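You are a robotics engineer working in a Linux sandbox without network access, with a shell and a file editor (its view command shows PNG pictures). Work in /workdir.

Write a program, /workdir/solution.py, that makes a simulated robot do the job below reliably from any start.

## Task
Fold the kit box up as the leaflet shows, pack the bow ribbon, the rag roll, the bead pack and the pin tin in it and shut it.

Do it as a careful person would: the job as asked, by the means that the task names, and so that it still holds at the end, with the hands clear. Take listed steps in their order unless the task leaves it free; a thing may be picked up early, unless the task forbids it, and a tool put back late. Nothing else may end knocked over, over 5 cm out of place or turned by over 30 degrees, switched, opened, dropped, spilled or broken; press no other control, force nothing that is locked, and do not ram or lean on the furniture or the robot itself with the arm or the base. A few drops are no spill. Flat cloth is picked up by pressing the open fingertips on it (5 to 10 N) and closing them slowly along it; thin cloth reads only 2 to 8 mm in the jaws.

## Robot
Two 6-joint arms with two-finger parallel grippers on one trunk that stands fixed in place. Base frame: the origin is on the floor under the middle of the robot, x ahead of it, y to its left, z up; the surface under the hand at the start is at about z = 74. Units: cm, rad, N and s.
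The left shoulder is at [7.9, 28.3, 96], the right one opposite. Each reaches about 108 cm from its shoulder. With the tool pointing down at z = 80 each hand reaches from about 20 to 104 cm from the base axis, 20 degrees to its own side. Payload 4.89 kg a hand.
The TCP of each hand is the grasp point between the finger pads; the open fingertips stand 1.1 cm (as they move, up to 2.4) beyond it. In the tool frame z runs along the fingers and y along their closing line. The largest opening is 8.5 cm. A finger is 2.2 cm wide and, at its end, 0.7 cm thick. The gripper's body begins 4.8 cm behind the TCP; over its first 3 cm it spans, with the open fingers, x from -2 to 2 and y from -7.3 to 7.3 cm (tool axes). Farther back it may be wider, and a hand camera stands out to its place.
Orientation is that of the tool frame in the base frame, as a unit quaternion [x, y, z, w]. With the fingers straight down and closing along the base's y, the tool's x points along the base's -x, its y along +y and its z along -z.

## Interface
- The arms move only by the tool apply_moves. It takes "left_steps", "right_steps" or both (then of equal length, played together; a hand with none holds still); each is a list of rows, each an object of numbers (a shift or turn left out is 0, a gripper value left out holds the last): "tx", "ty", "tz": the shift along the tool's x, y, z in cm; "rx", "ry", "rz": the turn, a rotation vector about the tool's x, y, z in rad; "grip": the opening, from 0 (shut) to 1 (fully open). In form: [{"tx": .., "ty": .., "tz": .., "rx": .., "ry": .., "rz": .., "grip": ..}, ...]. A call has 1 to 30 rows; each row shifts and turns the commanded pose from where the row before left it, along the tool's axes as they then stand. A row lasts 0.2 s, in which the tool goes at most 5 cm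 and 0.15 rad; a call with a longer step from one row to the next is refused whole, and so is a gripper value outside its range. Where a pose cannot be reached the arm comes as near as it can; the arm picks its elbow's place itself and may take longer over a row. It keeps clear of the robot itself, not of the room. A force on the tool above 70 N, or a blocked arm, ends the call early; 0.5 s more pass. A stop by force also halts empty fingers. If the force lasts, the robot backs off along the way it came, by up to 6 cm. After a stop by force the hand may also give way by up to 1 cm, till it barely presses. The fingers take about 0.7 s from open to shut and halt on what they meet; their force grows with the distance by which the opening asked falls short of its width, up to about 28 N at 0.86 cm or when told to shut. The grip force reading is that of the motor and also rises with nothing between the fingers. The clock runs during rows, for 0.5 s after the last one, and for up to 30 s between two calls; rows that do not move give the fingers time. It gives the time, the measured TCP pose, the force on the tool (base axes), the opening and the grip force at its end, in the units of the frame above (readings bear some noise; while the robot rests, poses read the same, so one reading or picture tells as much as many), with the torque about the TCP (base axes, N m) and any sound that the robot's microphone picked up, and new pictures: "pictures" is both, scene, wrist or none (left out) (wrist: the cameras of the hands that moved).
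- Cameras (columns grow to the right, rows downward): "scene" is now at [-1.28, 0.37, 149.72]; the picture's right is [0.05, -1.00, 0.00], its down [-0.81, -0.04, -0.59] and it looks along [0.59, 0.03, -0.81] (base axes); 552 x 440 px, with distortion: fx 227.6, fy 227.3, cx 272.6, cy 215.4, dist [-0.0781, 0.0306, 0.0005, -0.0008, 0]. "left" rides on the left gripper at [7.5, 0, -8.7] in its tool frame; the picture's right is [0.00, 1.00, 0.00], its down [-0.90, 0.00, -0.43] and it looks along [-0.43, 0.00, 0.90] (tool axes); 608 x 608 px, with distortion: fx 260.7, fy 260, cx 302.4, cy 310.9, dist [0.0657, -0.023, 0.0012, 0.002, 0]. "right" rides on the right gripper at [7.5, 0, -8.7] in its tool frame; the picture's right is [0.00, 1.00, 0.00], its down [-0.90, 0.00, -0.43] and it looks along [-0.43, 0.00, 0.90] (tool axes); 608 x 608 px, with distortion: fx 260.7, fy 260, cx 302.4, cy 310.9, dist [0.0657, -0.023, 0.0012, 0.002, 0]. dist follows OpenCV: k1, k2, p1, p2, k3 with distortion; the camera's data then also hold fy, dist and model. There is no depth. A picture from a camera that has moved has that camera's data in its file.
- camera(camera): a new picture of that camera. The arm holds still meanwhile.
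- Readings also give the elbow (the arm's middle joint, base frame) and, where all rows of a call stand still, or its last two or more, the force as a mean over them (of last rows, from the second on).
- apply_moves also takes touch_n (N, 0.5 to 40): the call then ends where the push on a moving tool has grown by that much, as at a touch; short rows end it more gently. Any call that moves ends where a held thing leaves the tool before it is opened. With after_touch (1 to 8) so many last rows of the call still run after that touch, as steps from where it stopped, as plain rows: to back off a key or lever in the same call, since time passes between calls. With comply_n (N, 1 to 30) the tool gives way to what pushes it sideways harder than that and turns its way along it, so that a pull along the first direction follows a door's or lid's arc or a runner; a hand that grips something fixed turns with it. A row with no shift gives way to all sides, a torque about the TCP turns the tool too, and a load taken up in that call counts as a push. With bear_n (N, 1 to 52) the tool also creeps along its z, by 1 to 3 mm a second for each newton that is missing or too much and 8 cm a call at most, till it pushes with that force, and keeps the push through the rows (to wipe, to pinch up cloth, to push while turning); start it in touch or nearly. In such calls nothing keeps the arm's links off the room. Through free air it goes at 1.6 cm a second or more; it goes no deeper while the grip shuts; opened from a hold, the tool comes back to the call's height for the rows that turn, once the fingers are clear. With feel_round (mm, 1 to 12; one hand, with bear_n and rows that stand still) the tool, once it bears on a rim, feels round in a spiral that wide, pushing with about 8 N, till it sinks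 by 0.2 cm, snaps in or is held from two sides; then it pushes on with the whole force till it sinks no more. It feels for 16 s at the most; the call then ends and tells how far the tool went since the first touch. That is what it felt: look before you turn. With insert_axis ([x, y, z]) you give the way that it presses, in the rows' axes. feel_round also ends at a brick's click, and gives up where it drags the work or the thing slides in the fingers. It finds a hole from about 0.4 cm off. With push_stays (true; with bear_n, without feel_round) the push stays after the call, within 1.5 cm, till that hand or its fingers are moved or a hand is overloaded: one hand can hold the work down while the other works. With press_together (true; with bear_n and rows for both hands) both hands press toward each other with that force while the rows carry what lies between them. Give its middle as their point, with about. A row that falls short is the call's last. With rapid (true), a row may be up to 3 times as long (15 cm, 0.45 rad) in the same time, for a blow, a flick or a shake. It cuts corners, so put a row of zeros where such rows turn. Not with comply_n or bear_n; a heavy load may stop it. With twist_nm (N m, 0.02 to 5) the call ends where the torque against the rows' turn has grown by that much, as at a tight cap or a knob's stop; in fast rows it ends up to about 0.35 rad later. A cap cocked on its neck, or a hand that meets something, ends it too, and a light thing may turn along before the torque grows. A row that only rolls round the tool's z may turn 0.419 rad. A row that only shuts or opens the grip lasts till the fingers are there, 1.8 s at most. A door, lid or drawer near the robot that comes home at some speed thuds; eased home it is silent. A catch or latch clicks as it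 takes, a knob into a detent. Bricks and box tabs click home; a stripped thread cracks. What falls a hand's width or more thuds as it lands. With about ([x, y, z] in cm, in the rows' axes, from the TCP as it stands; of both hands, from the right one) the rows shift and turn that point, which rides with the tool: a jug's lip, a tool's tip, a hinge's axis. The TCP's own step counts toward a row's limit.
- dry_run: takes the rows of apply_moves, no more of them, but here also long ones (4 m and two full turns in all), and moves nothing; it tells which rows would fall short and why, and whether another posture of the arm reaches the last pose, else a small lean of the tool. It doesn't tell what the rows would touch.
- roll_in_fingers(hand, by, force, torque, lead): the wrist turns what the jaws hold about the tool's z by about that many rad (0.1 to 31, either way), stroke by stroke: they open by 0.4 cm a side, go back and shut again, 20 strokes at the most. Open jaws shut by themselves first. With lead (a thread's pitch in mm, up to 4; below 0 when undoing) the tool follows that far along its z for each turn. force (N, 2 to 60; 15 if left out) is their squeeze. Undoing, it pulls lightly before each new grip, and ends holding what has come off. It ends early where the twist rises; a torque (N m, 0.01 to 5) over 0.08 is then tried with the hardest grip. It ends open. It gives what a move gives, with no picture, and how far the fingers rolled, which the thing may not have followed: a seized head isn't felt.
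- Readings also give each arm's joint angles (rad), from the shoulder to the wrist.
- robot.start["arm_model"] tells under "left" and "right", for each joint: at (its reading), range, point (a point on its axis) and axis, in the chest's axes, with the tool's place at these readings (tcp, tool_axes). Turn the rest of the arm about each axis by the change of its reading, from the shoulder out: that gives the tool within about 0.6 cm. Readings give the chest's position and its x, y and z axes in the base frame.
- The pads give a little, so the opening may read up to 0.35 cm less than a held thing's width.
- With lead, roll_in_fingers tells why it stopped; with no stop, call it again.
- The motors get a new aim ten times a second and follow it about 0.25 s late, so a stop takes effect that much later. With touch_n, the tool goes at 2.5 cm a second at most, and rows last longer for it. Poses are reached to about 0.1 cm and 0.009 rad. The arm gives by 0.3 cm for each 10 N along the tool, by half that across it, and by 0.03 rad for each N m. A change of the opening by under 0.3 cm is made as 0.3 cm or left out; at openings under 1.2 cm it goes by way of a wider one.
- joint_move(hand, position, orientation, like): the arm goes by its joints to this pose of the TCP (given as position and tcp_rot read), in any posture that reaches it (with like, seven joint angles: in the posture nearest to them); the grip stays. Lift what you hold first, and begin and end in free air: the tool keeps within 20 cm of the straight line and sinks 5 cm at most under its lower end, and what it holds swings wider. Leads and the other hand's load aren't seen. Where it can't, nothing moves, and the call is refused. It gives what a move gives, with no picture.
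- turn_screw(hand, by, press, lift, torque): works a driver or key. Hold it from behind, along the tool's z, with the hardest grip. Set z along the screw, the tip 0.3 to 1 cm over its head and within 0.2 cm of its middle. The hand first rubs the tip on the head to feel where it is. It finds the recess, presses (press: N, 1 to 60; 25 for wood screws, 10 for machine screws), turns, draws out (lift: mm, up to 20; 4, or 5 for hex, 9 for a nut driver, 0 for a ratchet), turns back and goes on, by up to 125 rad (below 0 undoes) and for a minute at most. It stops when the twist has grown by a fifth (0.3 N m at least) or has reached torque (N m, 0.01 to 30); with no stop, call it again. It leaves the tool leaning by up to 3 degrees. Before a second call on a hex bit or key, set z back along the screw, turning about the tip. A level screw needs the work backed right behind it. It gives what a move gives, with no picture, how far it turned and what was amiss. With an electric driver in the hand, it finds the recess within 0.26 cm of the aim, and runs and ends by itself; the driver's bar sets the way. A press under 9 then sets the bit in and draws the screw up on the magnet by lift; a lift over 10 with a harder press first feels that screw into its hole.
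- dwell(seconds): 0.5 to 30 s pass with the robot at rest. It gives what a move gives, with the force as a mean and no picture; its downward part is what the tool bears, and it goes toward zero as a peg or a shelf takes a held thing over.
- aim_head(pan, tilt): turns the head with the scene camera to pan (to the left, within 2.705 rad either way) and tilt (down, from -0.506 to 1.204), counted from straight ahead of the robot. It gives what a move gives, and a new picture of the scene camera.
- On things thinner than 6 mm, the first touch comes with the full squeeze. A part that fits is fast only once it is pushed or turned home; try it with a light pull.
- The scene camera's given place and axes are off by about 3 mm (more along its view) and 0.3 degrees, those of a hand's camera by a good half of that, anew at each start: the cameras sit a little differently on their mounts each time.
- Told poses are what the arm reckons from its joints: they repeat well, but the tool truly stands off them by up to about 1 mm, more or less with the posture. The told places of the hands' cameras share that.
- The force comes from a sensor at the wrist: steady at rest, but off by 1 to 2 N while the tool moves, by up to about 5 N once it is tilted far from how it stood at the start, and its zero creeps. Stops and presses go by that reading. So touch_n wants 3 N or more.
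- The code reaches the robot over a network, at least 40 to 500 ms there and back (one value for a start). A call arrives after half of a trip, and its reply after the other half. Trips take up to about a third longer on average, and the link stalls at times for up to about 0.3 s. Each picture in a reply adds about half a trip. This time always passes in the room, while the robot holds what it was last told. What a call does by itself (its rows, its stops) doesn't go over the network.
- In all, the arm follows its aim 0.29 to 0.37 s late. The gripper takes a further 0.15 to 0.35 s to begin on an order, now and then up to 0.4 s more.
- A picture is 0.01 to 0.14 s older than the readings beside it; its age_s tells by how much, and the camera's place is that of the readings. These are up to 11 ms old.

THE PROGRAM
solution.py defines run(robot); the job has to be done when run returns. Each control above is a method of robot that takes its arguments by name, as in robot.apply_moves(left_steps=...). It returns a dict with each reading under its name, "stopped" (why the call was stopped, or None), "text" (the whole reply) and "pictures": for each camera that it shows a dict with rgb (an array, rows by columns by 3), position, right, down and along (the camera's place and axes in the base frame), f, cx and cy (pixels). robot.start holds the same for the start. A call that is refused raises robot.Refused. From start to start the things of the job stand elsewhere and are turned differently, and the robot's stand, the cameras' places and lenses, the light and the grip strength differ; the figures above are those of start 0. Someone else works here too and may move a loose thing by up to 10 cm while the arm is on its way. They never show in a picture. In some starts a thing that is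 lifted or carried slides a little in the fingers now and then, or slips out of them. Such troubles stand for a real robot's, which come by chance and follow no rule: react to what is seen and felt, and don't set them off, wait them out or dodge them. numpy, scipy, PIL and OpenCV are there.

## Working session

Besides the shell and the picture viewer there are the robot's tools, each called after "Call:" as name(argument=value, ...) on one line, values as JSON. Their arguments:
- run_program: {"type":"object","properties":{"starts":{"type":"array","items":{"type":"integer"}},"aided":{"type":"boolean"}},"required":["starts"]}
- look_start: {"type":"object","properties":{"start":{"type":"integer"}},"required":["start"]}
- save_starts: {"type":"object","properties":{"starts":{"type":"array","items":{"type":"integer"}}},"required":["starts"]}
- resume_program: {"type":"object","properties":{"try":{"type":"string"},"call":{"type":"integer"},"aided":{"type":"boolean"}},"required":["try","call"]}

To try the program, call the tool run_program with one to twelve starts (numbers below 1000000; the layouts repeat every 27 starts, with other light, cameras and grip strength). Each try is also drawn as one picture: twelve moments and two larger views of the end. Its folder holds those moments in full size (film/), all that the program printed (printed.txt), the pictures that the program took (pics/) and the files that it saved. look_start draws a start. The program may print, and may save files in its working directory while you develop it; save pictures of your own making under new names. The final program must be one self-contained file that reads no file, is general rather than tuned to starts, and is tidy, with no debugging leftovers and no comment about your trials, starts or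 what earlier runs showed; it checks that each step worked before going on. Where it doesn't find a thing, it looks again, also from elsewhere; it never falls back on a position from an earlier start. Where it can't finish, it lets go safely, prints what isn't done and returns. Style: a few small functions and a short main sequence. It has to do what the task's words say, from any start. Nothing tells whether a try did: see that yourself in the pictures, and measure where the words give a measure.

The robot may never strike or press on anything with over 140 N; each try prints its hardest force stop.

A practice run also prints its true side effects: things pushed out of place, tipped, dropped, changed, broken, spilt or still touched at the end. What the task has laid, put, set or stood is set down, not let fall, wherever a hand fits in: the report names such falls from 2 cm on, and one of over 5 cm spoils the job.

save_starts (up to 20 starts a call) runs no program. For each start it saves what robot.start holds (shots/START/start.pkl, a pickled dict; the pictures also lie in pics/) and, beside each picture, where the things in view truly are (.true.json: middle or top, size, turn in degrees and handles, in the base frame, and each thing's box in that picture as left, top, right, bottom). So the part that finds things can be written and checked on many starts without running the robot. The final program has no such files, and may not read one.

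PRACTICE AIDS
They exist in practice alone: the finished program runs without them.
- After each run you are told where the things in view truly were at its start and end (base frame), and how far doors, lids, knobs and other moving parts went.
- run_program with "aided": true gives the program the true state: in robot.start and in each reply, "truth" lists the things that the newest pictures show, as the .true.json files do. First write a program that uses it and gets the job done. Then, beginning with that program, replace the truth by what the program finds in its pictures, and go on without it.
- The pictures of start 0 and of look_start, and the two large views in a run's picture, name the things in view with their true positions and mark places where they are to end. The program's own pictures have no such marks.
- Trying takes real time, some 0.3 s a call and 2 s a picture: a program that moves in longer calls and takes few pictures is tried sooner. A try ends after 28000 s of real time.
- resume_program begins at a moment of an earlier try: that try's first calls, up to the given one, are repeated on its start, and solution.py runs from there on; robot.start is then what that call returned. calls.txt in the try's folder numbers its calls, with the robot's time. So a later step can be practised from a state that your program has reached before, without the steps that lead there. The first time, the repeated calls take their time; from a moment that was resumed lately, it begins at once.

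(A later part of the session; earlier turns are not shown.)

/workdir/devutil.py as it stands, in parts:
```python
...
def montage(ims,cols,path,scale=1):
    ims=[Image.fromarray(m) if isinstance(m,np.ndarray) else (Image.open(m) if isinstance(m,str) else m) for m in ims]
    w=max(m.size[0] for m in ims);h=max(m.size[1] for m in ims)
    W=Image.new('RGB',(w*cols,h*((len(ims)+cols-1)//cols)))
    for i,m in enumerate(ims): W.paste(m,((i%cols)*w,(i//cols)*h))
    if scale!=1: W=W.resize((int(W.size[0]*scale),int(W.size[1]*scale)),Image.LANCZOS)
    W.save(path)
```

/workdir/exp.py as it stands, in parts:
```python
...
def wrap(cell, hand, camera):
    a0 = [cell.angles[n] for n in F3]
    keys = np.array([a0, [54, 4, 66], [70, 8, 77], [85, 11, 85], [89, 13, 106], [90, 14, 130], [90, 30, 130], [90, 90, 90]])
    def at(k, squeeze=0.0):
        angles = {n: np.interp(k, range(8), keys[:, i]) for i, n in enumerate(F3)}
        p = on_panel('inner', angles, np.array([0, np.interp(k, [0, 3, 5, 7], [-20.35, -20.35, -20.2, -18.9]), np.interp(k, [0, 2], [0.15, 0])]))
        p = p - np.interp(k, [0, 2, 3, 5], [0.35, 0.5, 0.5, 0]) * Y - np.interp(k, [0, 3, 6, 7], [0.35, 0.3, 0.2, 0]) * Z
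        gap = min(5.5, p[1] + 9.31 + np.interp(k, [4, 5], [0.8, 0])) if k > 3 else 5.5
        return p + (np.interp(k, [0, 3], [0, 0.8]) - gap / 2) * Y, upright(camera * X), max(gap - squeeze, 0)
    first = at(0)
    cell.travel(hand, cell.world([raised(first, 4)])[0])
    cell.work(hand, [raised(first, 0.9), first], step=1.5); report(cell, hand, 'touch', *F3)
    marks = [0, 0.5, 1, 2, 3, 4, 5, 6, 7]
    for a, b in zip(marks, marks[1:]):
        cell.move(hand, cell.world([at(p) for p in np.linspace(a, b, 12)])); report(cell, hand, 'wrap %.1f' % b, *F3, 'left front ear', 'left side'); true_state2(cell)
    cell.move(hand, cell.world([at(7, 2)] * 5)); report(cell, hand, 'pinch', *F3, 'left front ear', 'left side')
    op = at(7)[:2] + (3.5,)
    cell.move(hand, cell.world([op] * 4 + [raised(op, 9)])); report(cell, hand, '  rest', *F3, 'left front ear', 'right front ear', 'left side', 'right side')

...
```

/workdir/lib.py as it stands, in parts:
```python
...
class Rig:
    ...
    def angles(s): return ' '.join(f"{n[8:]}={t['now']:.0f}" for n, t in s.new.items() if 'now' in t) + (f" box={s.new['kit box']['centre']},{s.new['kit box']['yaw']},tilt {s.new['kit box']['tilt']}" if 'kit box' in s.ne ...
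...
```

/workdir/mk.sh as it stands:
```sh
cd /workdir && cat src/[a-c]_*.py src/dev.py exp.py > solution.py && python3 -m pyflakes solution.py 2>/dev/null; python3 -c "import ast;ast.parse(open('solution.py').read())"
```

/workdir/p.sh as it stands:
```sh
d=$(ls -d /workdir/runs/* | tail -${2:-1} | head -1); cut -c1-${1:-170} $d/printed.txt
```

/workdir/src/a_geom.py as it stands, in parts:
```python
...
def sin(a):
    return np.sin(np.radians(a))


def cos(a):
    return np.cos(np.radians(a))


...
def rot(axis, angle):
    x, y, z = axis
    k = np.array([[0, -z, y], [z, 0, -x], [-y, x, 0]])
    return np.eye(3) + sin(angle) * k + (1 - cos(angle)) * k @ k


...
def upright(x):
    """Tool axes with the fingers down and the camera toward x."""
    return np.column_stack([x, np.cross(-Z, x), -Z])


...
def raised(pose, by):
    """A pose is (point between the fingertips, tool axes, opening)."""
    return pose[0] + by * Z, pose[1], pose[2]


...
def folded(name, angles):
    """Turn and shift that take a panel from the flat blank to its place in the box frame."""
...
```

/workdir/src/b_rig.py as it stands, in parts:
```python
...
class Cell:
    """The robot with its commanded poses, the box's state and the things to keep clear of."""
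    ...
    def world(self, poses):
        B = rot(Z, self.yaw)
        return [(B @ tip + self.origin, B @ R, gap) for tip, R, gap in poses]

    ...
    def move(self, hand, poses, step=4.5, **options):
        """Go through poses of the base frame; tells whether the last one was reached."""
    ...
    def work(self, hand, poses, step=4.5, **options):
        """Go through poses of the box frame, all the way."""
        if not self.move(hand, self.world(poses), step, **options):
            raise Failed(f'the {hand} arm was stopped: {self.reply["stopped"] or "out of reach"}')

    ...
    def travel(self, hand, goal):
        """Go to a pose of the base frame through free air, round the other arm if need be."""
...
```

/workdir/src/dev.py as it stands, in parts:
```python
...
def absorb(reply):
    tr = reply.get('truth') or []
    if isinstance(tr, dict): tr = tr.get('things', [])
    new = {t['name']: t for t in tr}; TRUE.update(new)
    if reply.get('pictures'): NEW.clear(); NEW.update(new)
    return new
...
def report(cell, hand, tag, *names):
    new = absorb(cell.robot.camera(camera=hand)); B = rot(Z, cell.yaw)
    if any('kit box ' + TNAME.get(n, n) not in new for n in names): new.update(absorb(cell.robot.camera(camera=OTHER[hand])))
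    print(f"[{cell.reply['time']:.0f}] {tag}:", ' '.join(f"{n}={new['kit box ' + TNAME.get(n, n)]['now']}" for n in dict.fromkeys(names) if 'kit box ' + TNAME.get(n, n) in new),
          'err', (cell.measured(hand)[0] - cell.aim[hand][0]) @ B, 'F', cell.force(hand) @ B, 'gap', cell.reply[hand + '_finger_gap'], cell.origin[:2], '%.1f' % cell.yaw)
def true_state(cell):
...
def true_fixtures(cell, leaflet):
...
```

Call:
resume_program(try="036_start14", call=219, aided=true)

```text
start 14: the program ran to its end; ended at 570 s after 24 calls; force stops 0; side effects: none; picture: runs/039_start14/film.png
truly, at the start (base frame, cm): kit box middle [69.3, -9.6, 74.1], turned -134.0 degrees; bow ribbon middle [44.9, 9.8, 76.1], turned -54.0 degrees; kit box inside top [69.4, -9.7, 74.3], turned -134.0 degrees; rag roll middle [51.8, 14.8, 76.2], turned -54.0 degrees; bead pack middle [58.5, 19.6, 76.1], turned -54.0 degrees; pin tin middle [65.2, 24.4, 76.0], turned -54.0 degrees; kit box right front ear middle [52.0, -10.7, 74.1], turned to -0.0 degrees (shut 90.0, open 0.0); kit box right side middle [60.4, -18.8, 74.1], turned to -0.0 degrees (shut 90.0, open 0.0); kit box front wall middle [60.8, -1.4, 74.1], turned to -0.0 degrees (shut 90.0, open 0.0); kit box wall top middle [58.6, 0.7, 74.1], turned to -0.0 degrees (shut 90.0, open 0.0); kit box right back ear middle [68.9, -26.9, 74.1], turned to 0.0 degrees (shut 90.0, open 0.0); goods board middle [55.1, 17.1, 74.4], turned -54.0 degrees; kit box inner wall middle [56.5, 2.7, 74.1], turned to -0.0 degrees (shut 90.0, open 0.0); kit box back wall middle [77.8, -17.8, 74.1], turned to -0.0 degrees (shut 90.0, open 0.0); kit box left front ear middle [69.7, 7.8, 74.1], turned to -0.0 degrees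 (shut 90.0, open 0.0); kit box left side middle [78.2, -0.3, 74.1], turned to 0.0 degrees (shut 90.0, open 0.0)
truly, at the end (base frame, cm): kit box middle [71.5, -13.8, 74.2], turned -132.0 degrees; bow ribbon middle [44.9, 9.8, 76.1], turned -54.0 degrees; kit box inside top [71.6, -13.9, 74.3], turned -132.0 degrees; rag roll middle [51.8, 14.8, 76.2], turned -54.0 degrees; bead pack middle [58.5, 19.6, 76.1], turned -54.0 degrees; pin tin middle [65.2, 24.4, 76.0], turned -54.0 degrees; kit box inner wall middle [61.2, -4.4, 80.4], turned to 52.0 degrees (shut 90.0, open 0.0); kit box wall top middle [61.4, -4.6, 77.5], turned to 1.2 degrees (shut 90.0, open 0.0); kit box front wall middle [63.1, -6.2, 75.8], turned to 36.9 degrees (shut 90.0, open 0.0); kit box right front ear middle [59.1, -13.4, 77.5], turned to 78.1 degrees (shut 90.0, open 0.0); kit box left front ear middle [70.1, -1.5, 77.5], turned to 80.0 degrees (shut 90.0, open 0.0); kit box right side middle [64.2, -21.8, 76.7], turned to 74.2 degrees (shut 90.0, open 0.0); kit box left side middle [78.8, -5.7, 76.7], turned to 72.6 degrees (shut 90.0, open 0.0); kit box right back ear middle [73.0, -26.1, 77.5], turned to 78.0 degrees (shut 90.0, open 0.0); goods board middle [55.1, 17.1, 74.4], turned -54.0 degrees; kit box back wall middle [80.2, -21.7, 74.2], turned to -0.1 degrees (shut 90.0, open 0.0)
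truly, parts that move: kit box right front ear turns from 90 (shut) to 0 (open) degrees: -0 at the start, -0 to 78.4 on the way, 78.1 at the end; kit box right side turns from 90 (shut) to 0 (open) degrees: -0 at the start, -0 to 74.2 on the way, 74.2 at the end; kit box front wall turns from 90 (shut) to 0 (open) degrees: -0 at the start, -0 to 48.2 on the way, 36.9 at the end; kit box wall top turns from 90 (shut) to 0 (open) degrees: -0 at the start, -0 to 8.4 on the way, 1.2 at the end; kit box right back ear turns from 90 (shut) to 0 (open) degrees: 0 at the start, 0 to 78.1 on the way, 78 at the end; kit box inner wall turns from 90 (shut) to 0 (open) degrees: -0 at the start, -0 to 57.4 on the way, 52 at the end; kit box back wall turns from 90 (shut) to 0 (open) degrees: -0 at the start, -0.2 to -0 on the way, -0.1 at the end; kit box left front ear turns from 90 (shut) to 0 (open) degrees: -0 at the start, -0 to 80.3 on the way, 80 at the end
[528] touch: front=43.3 top=1.6 inner=55.9 err [-0.09  0.01  0.08] F [-0.63  0.1   1.7 ] gap 5.48 [ 67.89 -10.74] -132.1
[532] wrap 0.5: front=43.3 top=1.5 inner=52.0 left front ear=80.3 left side=72.6 err [-0.05 -0.02  0.03] F [-0.77  0.11 -0.2 ] gap 5.48 [ 67.89 -10.74] -132.1
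      slid [-0.01  0.01] 0.0
[537] wrap 1.0: front=43.3 top=1.5 inner=52.0 left front ear=80.3 left side=72.6 err [-0.03  0.01  0.01] F [-0.64 -0.04 -0.4 ] gap 5.48 [ 67.89 -10.74] -132.1
      slid [-0.01  0.01] 0.0
[541] wrap 2.0: front=48.2 top=1.9 inner=57.2 left front ear=80.3 left side=72.6 err [ 0.02 -0.01 -0.02] F [-0.63  0.1   0.3 ] gap 5.52 [ 67.89 -10.74] -132.1
      slid [0.   0.29] -0.0
[545] wrap 3.0: front=44.8 top=1.6 inner=54.6 left front ear=80.2 left side=72.6 err [0.02 0.02 0.06] F [-0.22 -0.2   0.3 ] gap 5.52 [ 67.89 -10.74] -132.1
      slid [0.02 3.66] -0.1
[549] wrap 4.0: front=39.8 top=1.3 inner=52.0 left front ear=80.1 left side=72.6 err [ 0.01 -0.02  0.09] F [-0.47  0.52  0.3 ] gap 5.48 [ 67.89 -10.74] -132.1
      slid [-0.02  4.5 ] -0.0
[553] wrap 5.0: front=37.4 top=1.5 inner=52.2 left front ear=80.1 left side=72.6 err [-0.02  0.02  0.03] F [-0.48  0.24  0.2 ] gap 3.61 [ 67.89 -10.74] -132.1
      slid [-0.03  5.79] 0.0
[559] wrap 6.0: front=39.6 top=3.3 inner=53.7 left front ear=80.1 left side=72.6 err [-0.07  0.06  0.33] F [-1.12  1.68  6.2 ] gap 2.4 [ 67.89 -10.74] -132.1
      slid [-0.1   5.24] -0.1
[564] wrap 7.0: front=42.0 top=8.4 inner=53.6 left front ear=80.0 left side=72.6 err [-0.12  0.2   0.63] F [-0.09  3.83 10.5 ] gap 2.05 [ 67.89 -10.74] -132.1
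      slid [-0.16  4.71] -0.1
[566] pinch: front=41.9 top=8.4 inner=53.6 left front ear=80.0 left side=72.6 err [-0.13  0.17  0.62] F [ 1.72  4.66 11.5 ] gap 2.05 [ 67.89 -10.74] -132.1
[570]   rest: front=36.9 top=1.2 inner=52.0 left front ear=80.0 right front ear=78.1 left side=72.6 right side=74.2 err [-0.03 -0.01  0.05] F [-0.63  0.24 -0.6 ] gap 3.56 [ 67.89 -10.74] -132.1
```

```bash
cd /workdir; sh p.sh 230
```

```text
[528] touch: front=43.3 top=1.6 inner=55.9 err [-0.09  0.01  0.08] F [-0.63  0.1   1.7 ] gap 5.48 [ 67.89 -10.74] -132.1
[532] wrap 0.5: front=43.3 top=1.5 inner=52.0 left front ear=80.3 left side=72.6 err [-0.05 -0.02  0.03] F [-0.77  0.11 -0.2 ] gap 5.48 [ 67.89 -10.74] -132.1
      slid [-0.01  0.01] 0.0
[537] wrap 1.0: front=43.3 top=1.5 inner=52.0 left front ear=80.3 left side=72.6 err [-0.03  0.01  0.01] F [-0.64 -0.04 -0.4 ] gap 5.48 [ 67.89 -10.74] -132.1
      slid [-0.01  0.01] 0.0
[541] wrap 2.0: front=48.2 top=1.9 inner=57.2 left front ear=80.3 left side=72.6 err [ 0.02 -0.01 -0.02] F [-0.63  0.1   0.3 ] gap 5.52 [ 67.89 -10.74] -132.1
      slid [0.   0.29] -0.0
[545] wrap 3.0: front=44.8 top=1.6 inner=54.6 left front ear=80.2 left side=72.6 err [0.02 0.02 0.06] F [-0.22 -0.2   0.3 ] gap 5.52 [ 67.89 -10.74] -132.1
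      slid [0.02 3.66] -0.1
[549] wrap 4.0: front=39.8 top=1.3 inner=52.0 left front ear=80.1 left side=72.6 err [ 0.01 -0.02  0.09] F [-0.47  0.52  0.3 ] gap 5.48 [ 67.89 -10.74] -132.1
      slid [-0.02  4.5 ] -0.0
[553] wrap 5.0: front=37.4 top=1.5 inner=52.2 left front ear=80.1 left side=72.6 err [-0.02  0.02  0.03] F [-0.48  0.24  0.2 ] gap 3.61 [ 67.89 -10.74] -132.1
      slid [-0.03  5.79] 0.0
[559] wrap 6.0: front=39.6 top=3.3 inner=53.7 left front ear=80.1 left side=72.6 err [-0.07  0.06  0.33] F [-1.12  1.68  6.2 ] gap 2.4 [ 67.89 -10.74] -132.1
      slid [-0.1   5.24] -0.1
[564] wrap 7.0: front=42.0 top=8.4 inner=53.6 left front ear=80.0 left side=72.6 err [-0.12  0.2   0.63] F [-0.09  3.83 10.5 ] gap 2.05 [ 67.89 -10.74] -132.1
      slid [-0.16  4.71] -0.1
[566] pinch: front=41.9 top=8.4 inner=53.6 left front ear=80.0 left side=72.6 err [-0.13  0.17  0.62] F [ 1.72  4.66 11.5 ] gap 2.05 [ 67.89 -10.74] -132.1
[570]   rest: front=36.9 top=1.2 inner=52.0 left front ear=80.0 right front ear=78.1 left side=72.6 right side=74.2 err [-0.03 -0.01  0.05] F [-0.63  0.24 -0.6 ] gap 3.56 [ 67.89 -10.74] -132.1
```

```bash
cd /workdir; ls runs/039*/pics | grep png | tr '\n' ' '; python3 - <<'E'
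from devutil import *
import glob
f=sorted(glob.glob('runs/039*/pics/*right.png'))
ims=[Image.open(x).crop((150,200,500,520)).resize((700,640),Image.LANCZOS) for x in f[1:5]]
montage(ims,2,'m1.png')
E
```

```text
267_right.png 268_scene.png 271_right.png 273_right.png 275_right.png 277_right.png 279_right.png 281_right.png 284_right.png 286_right.png 288_right.png 290_right.png 292_right.png 
```

View /workdir/m1.png

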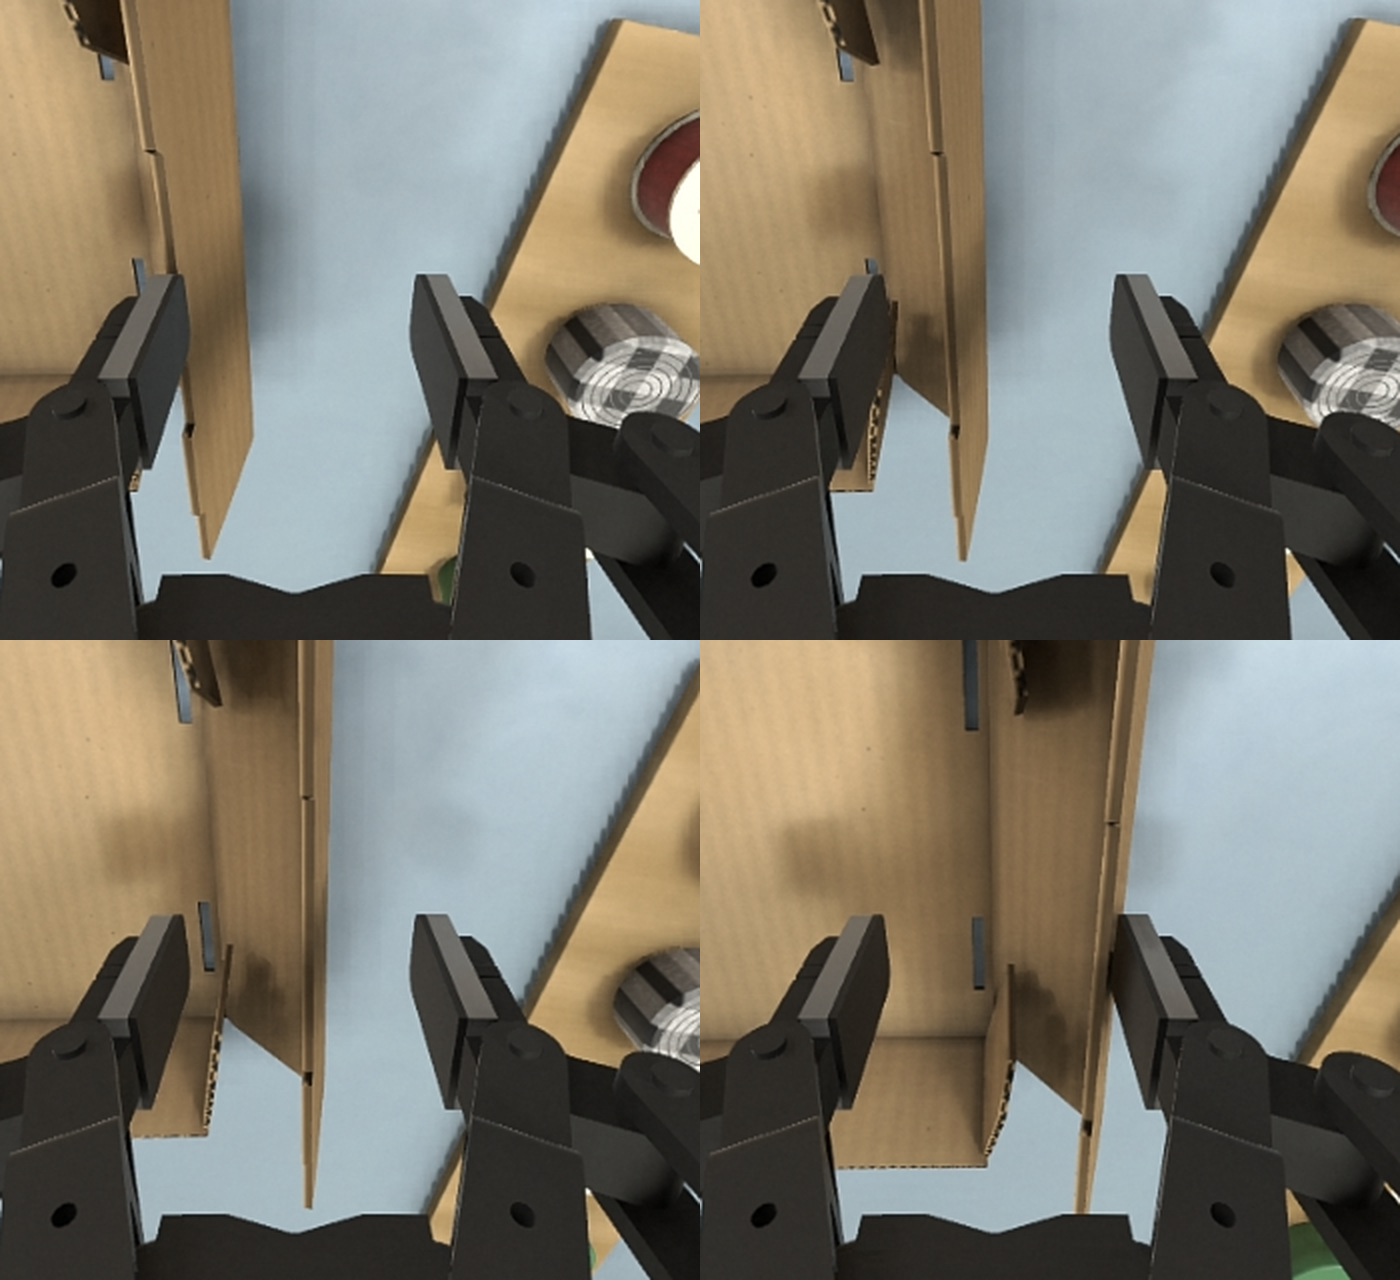

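```bash
cd /workdir; cat > t4.py <<'E'
import numpy as np
exec(open('src/a_geom.py').read())
k=0.5
def pts(f,t,i):
    a=np.array([-9.16,.15]); b=a+5.3*np.array([-cos(f),sin(f)]); c=b+.68*np.array([-cos(f+t),sin(f+t)]); d=c+5.21*np.array([-cos(f+t+i),sin(f+t+i)]); return a,b,c,d
for mu,w in ((0.42,0.3),(0.42,0),(0.3,0.0),(0.2,0)):
  for f0,i0 in ((46,52),):
    x=np.array([f0,1.5,i0],float); print('mu',mu,w,f0,i0); lo=f0
    for V in (0.3,0.6,1,1.5,2,2.5,3,3.5,4,4.5):
        H=mu*V+w
        for _ in range(600):
            P=pts(*x); M=np.array([V*(P[3][0]-p[0])+H*(P[3][1]-p[1]) for p in P[:3]])/k
            tgt=np.array([np.clip(x[0],f0+M[0]-9,f0+M[0]),max(1.5,M[1]*14/55),i0+max(0,M[2]-6.5)])
            x+=0.05*(tgt-x)
        print('  V',V,x.round(0),P[3].round(2),M.round(0))
E
python3 t4.py
```

```text
mu 0.42 0.3 46 52
  V 0.3 [46.  2. 52.] [-12.44   9.6 ] [6. 5. 5.]
  V 0.6 [46.  2. 52.] [-12.4   9.6] [7. 7. 7.]
  V 1 [46.  2. 55.] [-12.06   9.53] [ 8. 10. 10.]
  V 1.5 [49.  4. 61.] [-11.04   9.47] [12. 15. 15.]
  V 2 [61.  6. 69.] [-8.32  9.06] [24. 24. 23.]
  V 2.5 [75.  8. 75.] [-5.85  7.94] [38. 31. 29.]
  V 3 [87.  9. 78.] [-4.16  6.63] [50. 35. 33.]
  V 3.5 [99. 10. 79.] [-2.98  5.36] [62. 38. 34.]
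  V 4 [109.  10.  79.] [-2.14  4.17] [72. 38. 33.]
  V 4.5 [118.  10.  78.] [-1.53  3.07] [81. 38. 32.]
mu 0.42 0 46 52
  V 0.3 [46.  2. 52.] [-12.44   9.6 ] [0. 2. 2.]
  V 0.6 [46.  2. 52.] [-12.44   9.6 ] [1. 3. 4.]
  V 1 [46.  2. 52.] [-12.44   9.6 ] [1. 6. 6.]
  V 1.5 [46.  2. 56.] [-12.03   9.52] [ 3.  9. 10.]
  V 2 [46.  4. 61.] [-11.43   9.35] [ 6. 15. 16.]
  V 2.5 [61.  7. 73.] [-7.99  8.74] [24. 27. 27.]
  V 3 [79.  9. 79.] [-5.11  7.21] [42. 35. 33.]
  V 3.5 [93. 10. 81.] [-3.55  5.78] [56. 38. 35.]
  V 4 [105.  10.  81.] [-2.51  4.48] [68. 40. 35.]
  V 4.5 [115.  10.  80.] [-1.78  3.29] [78. 40. 34.]
mu 0.3 0.0 46 52
  V 0.3 [46.  2. 52.] [-12.49   9.59] [-0.  1.  1.]
  V 0.6 [45.  2. 52.] [-12.55   9.56] [-1.  2.  3.]
  V 1 [45.  2. 52.] [-12.67   9.52] [-1.  4.  5.]
  V 1.5 [43.  2. 52.] [-12.92   9.42] [-3.  5.  6.]
  V 2 [42.  2. 55.] [-12.67   9.34] [-3.  8. 10.]
  V 2.5 [42.  3. 60.] [-12.12   9.22] [-1. 13. 15.]
  V 3 [42.  5. 67.] [-11.39   8.97] [ 3. 20. 21.]
  V 3.5 [81. 10. 83.] [-4.76  6.6 ] [44. 39. 37.]
  V 4 [96. 11. 84.] [-3.33  5.13] [59. 42. 39.]
  V 4.5 [108.  11.  84.] [-2.39  3.82] [71. 43. 38.]
mu 0.2 0 46 52
  V 0.3 [45.  2. 52.] [-12.59   9.55] [-1.  1.  1.]
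  V 0.6 [44.  2. 52.] [-12.79   9.47] [-2.  2.  2.]
  V 1 [42.  2. 52.] [-13.14   9.33] [-4.  2.  3.]
  V 1.5 [37.  2. 52.] [-13.84   9.  ] [-9.  2.  3.]
  V 2 [29.  2. 52.] [-15.12   8.19] [-17.  -1.   1.]
  V 2.5 [12.  2. 52.] [-17.17   6.14] [-34.  -9.  -6.]
  V 3 [-8.  2. 52.] [-18.73   3.06] [-54. -22. -17.]
  V 3.5 [-24.   2.  52.] [-19.16   0.34] [-70. -33. -28.]
  V 4 [-36.   2.  52.] [-18.99  -1.72] [-82. -42. -37.]
  V 4.5 [-45.   2.  52.] [-18.57  -3.26] [-91. -50. -45.]
```

```bash
cd /workdir; python3 - <<'E'
s=open('exp.py').read()
s=s.replace("np.interp(k, [0, 3, 6, 7], [0.35, 0.3, 0.2, 0])","np.interp(k, [0, 0.5, 2, 3, 6, 7], [0.5, 0.8, 0.8, 0.5, 0.2, 0])")
s=s.replace("np.interp(k, [0, 3], [0, 0.8])","np.interp(k, [0, 3], [0, 0.3])").replace("marks = [0, 0.5,","marks = [0, 0.25, 0.5,")
open('exp.py','w').write(s)
E
sh mk.sh
```

```text
(no output)
```

Call:
resume_program(try="036_start14", call=219, aided=true)

```text
start 14: the program ran to its end; ended at 574 s after 26 calls; force stops 0; side effects: none; picture: runs/040_start14/film.png
truly, at the start (base frame, cm): kit box middle [69.3, -9.6, 74.1], turned -134.0 degrees; bow ribbon middle [44.9, 9.8, 76.1], turned -54.0 degrees; kit box inside top [69.4, -9.7, 74.3], turned -134.0 degrees; rag roll middle [51.8, 14.8, 76.2], turned -54.0 degrees; bead pack middle [58.5, 19.6, 76.1], turned -54.0 degrees; pin tin middle [65.2, 24.4, 76.0], turned -54.0 degrees; kit box right front ear middle [52.0, -10.7, 74.1], turned to -0.0 degrees (shut 90.0, open 0.0); kit box right side middle [60.4, -18.8, 74.1], turned to -0.0 degrees (shut 90.0, open 0.0); kit box front wall middle [60.8, -1.4, 74.1], turned to -0.0 degrees (shut 90.0, open 0.0); kit box wall top middle [58.6, 0.7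, 74.1], turned to -0.0 degrees (shut 90.0, open 0.0); kit box right back ear middle [68.9, -26.9, 74.1], turned to 0.0 degrees (shut 90.0, open 0.0); goods board middle [55.1, 17.1, 74.4], turned -54.0 degrees; kit box inner wall middle [56.5, 2.7, 74.1], turned to -0.0 degrees (shut 90.0, open 0.0); kit box back wall middle [77.8, -17.8, 74.1], turned to -0.0 degrees (shut 90.0, open 0.0); kit box left front ear middle [69.7, 7.8, 74.1], turned to -0.0 degrees (shut 90.0, open 0.0); kit box left side middle [78.2, -0.3, 74.1], turned to 0.0 degrees (shut 90.0, open 0.0)
truly, at the end (base frame, cm): kit box middle [71.0, -13.4, 74.2], turned -132.0 degrees; bow ribbon middle [44.9, 9.8, 76.1], turned -54.0 degrees; kit box inside top [71.2, -13.5, 74.3], turned -132.0 degrees; rag roll middle [51.8, 14.8, 76.2], turned -54.0 degrees; bead pack middle [58.5, 19.6, 76.1], turned -54.0 degrees; pin tin middle [65.2, 24.4, 76.0], turned -54.0 degrees; kit box inner wall middle [60.7, -4.0, 80.4], turned to 52.0 degrees (shut 90.0, open 0.0); kit box wall top middle [60.9, -4.2, 77.5], turned to 1.5 degrees (shut 90.0, open 0.0); kit box front wall middle [62.7, -5.8, 75.7], turned to 36.9 degrees (shut 90.0, open 0.0); kit box right front ear middle [58.6, -13.1, 77.5], turned to 78.0 degrees (shut 90.0, open 0.0); kit box left front ear middle [69.6, -1.1, 77.5], turned to 80.0 degrees (shut 90.0, open 0.0); kit box right side middle [63.7, -21.4, 76.7], turned to 74.2 degrees (shut 90.0, open 0.0); kit box left side middle [78.4, -5.3, 76.7], turned to 72.6 degrees (shut 90.0, open 0.0); kit box right back ear middle [72.5, -25.7, 77.5], turned to 78.0 degrees (shut 90.0, open 0.0); goods board middle [55.1, 17.1, 74.4], turned -54.0 degrees; kit box back wall middle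 [79.8, -21.4, 74.2], turned to -0.1 degrees (shut 90.0, open 0.0)
truly, parts that move: kit box right front ear turns from 90 (shut) to 0 (open) degrees: -0 at the start, -0 to 78.4 on the way, 78 at the end; kit box right side turns from 90 (shut) to 0 (open) degrees: -0 at the start, -0 to 74.2 on the way, 74.2 at the end; kit box front wall turns from 90 (shut) to 0 (open) degrees: -0 at the start, -0 to 46.4 on the way, 36.9 at the end; kit box wall top turns from 90 (shut) to 0 (open) degrees: -0 at the start, -0 to 7.7 on the way, 1.5 at the end; kit box right back ear turns from 90 (shut) to 0 (open) degrees: 0 at the start, 0 to 78.1 on the way, 78 at the end; kit box inner wall turns from 90 (shut) to 0 (open) degrees: -0 at the start, -0 to 58.1 on the way, 52 at the end; kit box back wall turns from 90 (shut) to 0 (open) degrees: -0 at the start, -0.2 to -0 on the way, -0.1 at the end; kit box left front ear turns from 90 (shut) to 0 (open) degrees: -0 at the start, -0 to 80.3 on the way, 80 at the end
[528] touch: front=41.8 top=1.7 inner=58.1 err [-0.08 -0.    0.11] F [-0.77  0.25  1.9 ] gap 5.48 [ 67.89 -10.74] -132.1
[532] wrap 0.2: front=41.5 top=1.4 inner=52.0 left front ear=80.3 left side=72.6 err [-0.06 -0.01  0.  ] F [-0.5  -0.05 -0.3 ] gap 5.48 [ 67.89 -10.74] -132.1
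      slid [-0.01  0.01] 0.0
[537] wrap 0.5: front=41.5 top=1.4 inner=52.0 left front ear=80.3 left side=72.6 err [-0.03 -0.09 -0.04] F [-0.7   0.18 -0.2 ] gap 5.48 [ 67.89 -10.74] -132.1
      slid [-0.01  0.01] 0.0
[541] wrap 1.0: front=41.5 top=1.4 inner=52.0 left front ear=80.3 left side=72.6 err [-0.08 -0.06 -0.02] F [-0.48  0.38 -0.1 ] gap 5.48 [ 67.89 -10.74] -132.1
      slid [-0.01  0.01] 0.0
[545] wrap 2.0: front=46.4 top=1.8 inner=56.0 left front ear=80.3 left side=72.6 err [-0.04 -0.04  0.02] F [-0.37 -0.34  0.3 ] gap 5.52 [ 67.89 -10.74] -132.1
      slid [-0.01  0.32] -0.0
[549] wrap 3.0: front=43.0 top=1.6 inner=53.6 left front ear=80.2 left side=72.6 err [-0.   -0.05  0.07] F [-0.42  0.02  0.5 ] gap 5.52 [ 67.89 -10.74] -132.1
      slid [-0.03  3.33] -0.0
[553] wrap 4.0: front=39.7 top=1.4 inner=52.1 left front ear=80.1 left side=72.6 err [-0.03 -0.01  0.03] F [-0.34  0.23  0.1 ] gap 5.48 [ 67.89 -10.74] -132.1
      slid [-0.04  4.07] -0.1
[558] wrap 5.0: front=36.9 top=1.4 inner=52.0 left front ear=80.1 left side=72.6 err [ 0.04 -0.01 -0.04] F [-0.55  0.31 -0.2 ] gap 3.56 [ 67.89 -10.74] -132.1
      slid [-0.07  5.49] -0.0
[564] wrap 6.0: front=40.7 top=3.3 inner=53.1 left front ear=80.1 left side=72.6 err [-0.04  0.05  0.32] F [1.7 1.4 6.6] gap 2.4 [ 67.89 -10.74] -132.1
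      slid [-0.08  4.63] -0.1
[568] wrap 7.0: front=43.2 top=7.7 inner=53.1 left front ear=80.0 left side=72.6 err [-0.15  0.2   0.59] F [0.41 4.01 9.5 ] gap 2.09 [ 67.89 -10.74] -132.1
      slid [-0.14  4.11] -0.3
[571] pinch: front=43.3 top=7.7 inner=53.1 left front ear=80.0 left side=72.6 err [-0.15  0.19  0.59] F [ 0.47  3.66 10.4 ] gap 2.09 [ 67.89 -10.74] -132.1
[574]   rest: front=36.9 top=1.5 inner=52.0 left front ear=80.0 right front ear=78.0 left side=72.6 right side=74.2 err [-0.03 -0.04 -0.02] F [-0.05  0.5  -1.1 ] gap 3.48 [ 67.89 -10.74] -132.1
```

```bash
cd /workdir; cat > exp.py <<'E'
F3 = ('front', 'top', 'inner')
def true_state2(cell):
    import copy
    c = copy.copy(cell); c.angles = dict(cell.angles); true_state(c); print('      slid', ((c.origin - cell.origin) @ rot(Z, cell.yaw))[:2], '%.1f' % (c.yaw - cell.yaw))

def finger_on(state, camera):
    """state: three crease angles, distance along the inner wall, lean, gap, finger (-1 outer, 1 inner), lift."""
    f, t, i, along, lean, gap, finger, lift = state
    R, shift = folded('inner', {'front': f, 'top': t, 'inner': i})
    point = R @ np.array([0, -15.14 - along, -lift]) + shift
    turn = rot(X, -lean)
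    return point - finger * gap / 2 * turn @ Y, turn @ upright(camera * X), gap

def through(keys, camera, n):
    keys = np.array(keys, float)
    return [finger_on(s, camera) for a, b in zip(keys, keys[1:]) for s in np.linspace(a, b, n + 1)[1:]]

def roll_in(cell, hand, camera):
    f, t, i = [cell.angles[n] for n in F3]; psi = f + t + i
    def go(tag, keys, n):
        cell.move(hand, cell.world(through(keys, camera, n))); report(cell, hand, tag, *F3, 'left front ear', 'left side'); true_state2(cell)
    first = finger_on((f, t, i, 9, psi - 90, 3, 0, -0.15), camera)
    cell.travel(hand, cell.world([first])[0])
    cell.work(hand, [finger_on((f, t, i, 3.3, psi - 90, 3, 0, -0.15), camera)] + [finger_on((f, t, i, 3.3, psi - 90, 0, 0, -0.15), camera)] * 5, step=2)
    k = [(f, t, i, 3.3, psi - 90, 0, 0, -0.15), (85, 13, 14, 3.3, 22, 0, 0, -0.15), (85, 13, 60, 3.3, 68, 0, 0, -0.15)]
    go('up', k[:2], 12); go('over', k[1:], 10)
    k = [(85, 13, 60, 3.3, 68, 0.3, -1, 0), (85, 13, 62, 3.3, 66, 3.0, -1, 0), (85, 13, 80, 3.3, 20, 3, -1, 0), (85, 13, 84, 3.3, -12, 3, -1, 0.1),
         (85, 13, 84, 3.3, -12, 0, -1, 0.1), (85, 13, 84, 3.3, 12, 0, 1, 0.1), (85, 13, 84, 3.3, 12, 5, 1, 0.1),
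         (89, 14, 110, 3.3, 0, 4.2, 1, 0), (90, 14, 135, 3.3, 0, 2.6, 1, 0), (90, 40, 125, 3.3, 0, 1.6, 1, 0), (90, 90, 90, 3.3, 0, 1.0, 1, 0)]
    for a, b, tag, n in zip(k, k[1:], 'open swing upright shut rock spread down1 down2 down3 down4'.split(), (8, 10, 8, 10, 5, 16, 10, 10, 8, 6)):
        go(tag, [a, b], n)
    end = finger_on(k[-1], camera)
    cell.move(hand, cell.world([end[:2] + (0.0,)] * 5)); report(cell, hand, 'pinch', *F3, 'left front ear', 'left side')
    op = end[:2] + (3.5,)
    cell.move(hand, cell.world([op] * 4 + [raised(op, 9)])); report(cell, hand, '  rest', *F3, 'left front ear', 'right front ear', 'left side', 'right side')

def run(robot):
    cell = Cell(robot); absorb(robot.start); absorb(robot.camera(camera='scene')); cell.angles.update({'flap':94,'left wing':91,'right wing':91,'left front ear':80,'right front ear':79}); true_state(cell); true_fixtures(cell, (103.5, 10.9, -40))
    roll_in(cell, 'right', 1)
E
sh mk.sh; awk '$2>494 && $2<507' runs/036*/calls.txt
```

```text
201 494.3 s apply_moves
202 494.7 s camera
203 495.4 s camera
204 496.0 s camera
205 497.6 s apply_moves
206 502.3 s apply_moves
207 506.2 s apply_moves
```

Call:
resume_program(try="034_start14", call=203, aided=true)

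```text
start 14: the program ran to its end; ended at 628 s after 31 calls; force stops 0; side effects: none; picture: runs/041_start14/film.png
truly, at the start (base frame, cm): kit box middle [69.3, -9.6, 74.1], turned -134.0 degrees; bow ribbon middle [44.9, 9.8, 76.1], turned -54.0 degrees; kit box inside top [69.4, -9.7, 74.3], turned -134.0 degrees; rag roll middle [51.8, 14.8, 76.2], turned -54.0 degrees; bead pack middle [58.5, 19.6, 76.1], turned -54.0 degrees; pin tin middle [65.2, 24.4, 76.0], turned -54.0 degrees; kit box right front ear middle [52.0, -10.7, 74.1], turned to -0.0 degrees (shut 90.0, open 0.0); kit box right side middle [60.4, -18.8, 74.1], turned to -0.0 degrees (shut 90.0, open 0.0); kit box front wall middle [60.8, -1.4, 74.1], turned to -0.0 degrees (shut 90.0, open 0.0); kit box wall top middle [58.6, 0.7, 74.1], turned to -0.0 degrees (shut 90.0, open 0.0); kit box right back ear middle [68.9, -26.9, 74.1], turned to 0.0 degrees (shut 90.0, open 0.0); goods board middle [55.1, 17.1, 74.4], turned -54.0 degrees; kit box inner wall middle [56.5, 2.7, 74.1], turned to -0.0 degrees (shut 90.0, open 0.0); kit box back wall middle [77.8, -17.8, 74.1], turned to -0.0 degrees (shut 90.0, open 0.0); kit box left front ear middle [69.7, 7.8, 74.1], turned to -0.0 degrees (shut 90.0, open 0.0); kit box left side middle [78.2, -0.3, 74.1], turned to 0.0 degrees (shut 90.0, open 0.0)
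truly, at the end (base frame, cm): kit box middle [68.2, -11.1, 74.2], turned -132.0 degrees; bow ribbon middle [44.9, 9.8, 76.1], turned -54.0 degrees; kit box inside top [68.3, -11.2, 74.3], turned -132.0 degrees; rag roll middle [51.8, 14.8, 76.2], turned -54.0 degrees; bead pack middle [58.5, 19.6, 76.1], turned -54.0 degrees; pin tin middle [65.2, 24.4, 76.0], turned -54.0 degrees; kit box inner wall middle [59.6, -3.2, 81.5], turned to 45.8 degrees (shut 90.0, open 0.0); kit box wall top middle [59.1, -2.7, 78.8], turned to 9.6 degrees (shut 90.0, open 0.0); kit box front wall middle [60.3, -3.9, 76.3], turned to 54.4 degrees (shut 90.0, open 0.0); kit box left front ear middle [66.7, 1.1, 77.4], turned to 80.7 degrees (shut 90.0, open 0.0); kit box right front ear middle [55.9, -10.7, 77.4], turned to 78.8 degrees (shut 90.0, open 0.0); kit box right side middle [60.9, -19.1, 76.7], turned to 76.0 degrees (shut 90.0, open 0.0); kit box left side middle [75.5, -3.1, 76.7], turned to 75.6 degrees (shut 90.0, open 0.0); kit box right back ear middle [69.8, -23.4, 77.4], turned to 77.8 degrees (shut 90.0, open 0.0); kit box back wall middle [77.0, -19.1, 74.2], turned to -0.0 degrees (shut 90.0, open 0.0); goods board middle [55.1, 17.1, 74.4], turned -54.0 degrees
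truly, parts that move: kit box right front ear turns from 90 (shut) to 0 (open) degrees: -0 at the start, -0 to 109.7 on the way, 78.8 at the end; kit box right side turns from 90 (shut) to 0 (open) degrees: -0 at the start, -0 to 78.8 on the way, 76 at the end; kit box front wall turns from 90 (shut) to 0 (open) degrees: -0 at the start, -0 to 95 on the way, 54.4 at the end; kit box wall top turns from 90 (shut) to 0 (open) degrees: -0 at the start, -0 to 22 on the way, 9.6 at the end; kit box right back ear turns from 90 (shut) to 0 (open) degrees: 0 at the start, 0 to 78.3 on the way, 77.8 at the end; kit box inner wall turns from 90 (shut) to 0 (open) degrees: -0 at the start, -0 to 79.2 on the way, 45.8 at the end; kit box back wall turns from 90 (shut) to 0 (open) degrees: -0 at the start, -0 to 0.2 on the way, -0 at the end; kit box left front ear turns from 90 (shut) to 0 (open) degrees: -0 at the start, -0 to 109.8 on the way, 80.7 at the end
 3.2 -0.1] gap 0.33 [ 67.71 -10.6 ] -132.3
      slid [-0.03 -1.1 ] 0.2
[515] open: front=94.5 top=20.9 inner=39.1 left front ear=105.6 left side=73.3 err [-0.05 -0.02  0.19] F [0.23 3.46 3.9 ] gap 3.17 [ 67.71 -10.6 ] -132.3
      slid [-0.05 -0.9 ] 0.2
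[519] swing: front=94.6 top=21.3 inner=48.6 left front ear=108.0 left side=74.4 err [-0.04  0.1   0.57] F [ 1.47  4.04 11.2 ] gap 3.12 [ 67.71 -10.6 ] -132.3
      slid [-0.04 -0.89] 0.3
[523] upright: front=95.0 top=21.6 inner=51.7 left front ear=109.8 left side=75.3 err [-0.08 -0.15  0.46] F [ 1.89 -1.93  8.2 ] gap 3.17 [ 67.71 -10.6 ] -132.3
      slid [-0.06 -0.88] 0.3
[526] shut: front=90.9 top=20.5 inner=59.1 left front ear=104.3 left side=75.1 err [-0.07  0.17  0.54] F [0.44 3.38 9.6 ] gap 0.0 [ 67.71 -10.6 ] -132.3
      slid [-0.04 -0.55] 0.1
   ! right stopped in row 5 (right hand): the held thing left the tool; the commanded pose is now the measured one
[529] rock: front=92.1 top=19.6 inner=59.9 left front ear=105.4 left side=75.8 err [0. 0. 0.] F [ 0.42 -0.02  2.9 ] gap 0.0 [ 67.71 -10.6 ] -132.3
      slid [-0.03 -0.56] 0.2
[535] spread: front=91.8 top=18.3 inner=67.1 left front ear=105.8 left side=77.2 err [-0.1   0.02  0.21] F [-0.58  2.72  6.9 ] gap 5.17 [ 67.71 -10.6 ] -132.3
      slid [-0.04 -0.56] 0.2
[540] down1: front=93.2 top=16.6 inner=70.3 left front ear=106.8 left side=78.6 err [-0.13 -0.1   0.35] F [-2.41 -0.03  7.7 ] gap 4.84 [ 67.71 -10.6 ] -132.3
      slid [-0.06 -1.36] 0.1
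[572] down2: front=91.7 top=16.0 inner=63.0 left front ear=96.9 left side=77.8 err [-0.15 -0.16  0.52] F [ 0.27 -1.78  9.1 ] gap 4.16 [ 67.71 -10.6 ] -132.3
      slid [-0.05 -0.87] 0.3
[614] down3: front=90.1 top=16.1 inner=69.6 left front ear=93.1 left side=78.0 err [-0.16 -0.15  0.64] F [-0.91 -1.37  9.7 ] gap 4.29 [ 67.71 -10.6 ] -132.3
      slid [-0.03 -0.8 ] 0.1
[617] down4: front=88.6 top=15.7 inner=78.3 left front ear=90.5 left side=78.5 err [-0.14  0.06  0.69] F [-0.77  1.59  9.7 ] gap 4.44 [ 67.71 -10.6 ] -132.3
      slid [-0.04 -0.8 ] 0.1
[625] pinch: front=88.1 top=16.5 inner=79.2 left front ear=89.8 left side=78.9 err [-0.15  0.03  0.57] F [-0.94  1.18  7.8 ] gap 4.49 [ 67.71 -10.6 ] -132.3
   ! right stopped in row 6 (right hand): the held thing left the tool; the commanded pose is now the measured one
[628]   rest: front=54.4 top=9.6 inner=45.8 left front ear=80.7 right front ear=78.8 left side=75.6 right side=76.0 err [0.   0.   0.03] F [-0.42  0.16 -0.9 ] gap 3.76 [ 67.71 -10.6 ] -132.3
```

```bash
cd /workdir; sh p.sh 200
```

```text
[508] up: front=89.5 top=10.4 inner=10.7 left front ear=91.2 left side=72.0 err [-0.01  0.01  0.13] F [-0.57  1.37 -0.1 ] gap 0.33 [ 67.71 -10.6 ] -132.3
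      slid [ 0.   -0.39] 0.1
[512] over: front=94.8 top=22.0 inner=39.5 left front ear=107.2 left side=73.2 err [-0.02 -0.    0.07] F [-0.2  3.2 -0.1] gap 0.33 [ 67.71 -10.6 ] -132.3
      slid [-0.03 -1.1 ] 0.2
[515] open: front=94.5 top=20.9 inner=39.1 left front ear=105.6 left side=73.3 err [-0.05 -0.02  0.19] F [0.23 3.46 3.9 ] gap 3.17 [ 67.71 -10.6 ] -132.3
      slid [-0.05 -0.9 ] 0.2
[519] swing: front=94.6 top=21.3 inner=48.6 left front ear=108.0 left side=74.4 err [-0.04  0.1   0.57] F [ 1.47  4.04 11.2 ] gap 3.12 [ 67.71 -10.6 ] -132.3
      slid [-0.04 -0.89] 0.3
[523] upright: front=95.0 top=21.6 inner=51.7 left front ear=109.8 left side=75.3 err [-0.08 -0.15  0.46] F [ 1.89 -1.93  8.2 ] gap 3.17 [ 67.71 -10.6 ] -132.3
      slid [-0.06 -0.88] 0.3
[526] shut: front=90.9 top=20.5 inner=59.1 left front ear=104.3 left side=75.1 err [-0.07  0.17  0.54] F [0.44 3.38 9.6 ] gap 0.0 [ 67.71 -10.6 ] -132.3
      slid [-0.04 -0.55] 0.1
   ! right stopped in row 5 (right hand): the held thing left the tool; the commanded pose is now the measured one
[529] rock: front=92.1 top=19.6 inner=59.9 left front ear=105.4 left side=75.8 err [0. 0. 0.] F [ 0.42 -0.02  2.9 ] gap 0.0 [ 67.71 -10.6 ] -132.3
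      slid [-0.03 -0.56] 0.2
[535] spread: front=91.8 top=18.3 inner=67.1 left front ear=105.8 left side=77.2 err [-0.1   0.02  0.21] F [-0.58  2.72  6.9 ] gap 5.17 [ 67.71 -10.6 ] -132.3
      slid [-0.04 -0.56] 0.2
[540] down1: front=93.2 top=16.6 inner=70.3 left front ear=106.8 left side=78.6 err [-0.13 -0.1   0.35] F [-2.41 -0.03  7.7 ] gap 4.84 [ 67.71 -10.6 ] -132.3
      slid [-0.06 -1.36] 0.1
[572] down2: front=91.7 top=16.0 inner=63.0 left front ear=96.9 left side=77.8 err [-0.15 -0.16  0.52] F [ 0.27 -1.78  9.1 ] gap 4.16 [ 67.71 -10.6 ] -132.3
      slid [-0.05 -0.87] 0.3
[614] down3: front=90.1 top=16.1 inner=69.6 left front ear=93.1 left side=78.0 err [-0.16 -0.15  0.64] F [-0.91 -1.37  9.7 ] gap 4.29 [ 67.71 -10.6 ] -132.3
      slid [-0.03 -0.8 ] 0.1
[617] down4: front=88.6 top=15.7 inner=78.3 left front ear=90.5 left side=78.5 err [-0.14  0.06  0.69] F [-0.77  1.59  9.7 ] gap 4.44 [ 67.71 -10.6 ] -132.3
      slid [-0.04 -0.8 ] 0.1
[625] pinch: front=88.1 top=16.5 inner=79.2 left front ear=89.8 left side=78.9 err [-0.15  0.03  0.57] F [-0.94  1.18  7.8 ] gap 4.49 [ 67.71 -10.6 ] -132.3
   ! right stopped in row 6 (right hand): the held thing left the tool; the commanded pose is now the measured one
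[628]   rest: front=54.4 top=9.6 inner=45.8 left front ear=80.7 right front ear=78.8 left side=75.6 right side=76.0 err [0.   0.   0.03] F [-0.42  0.16 -0.9 ] gap 3.76 [ 67.71 -10.6 ] -132.3
```

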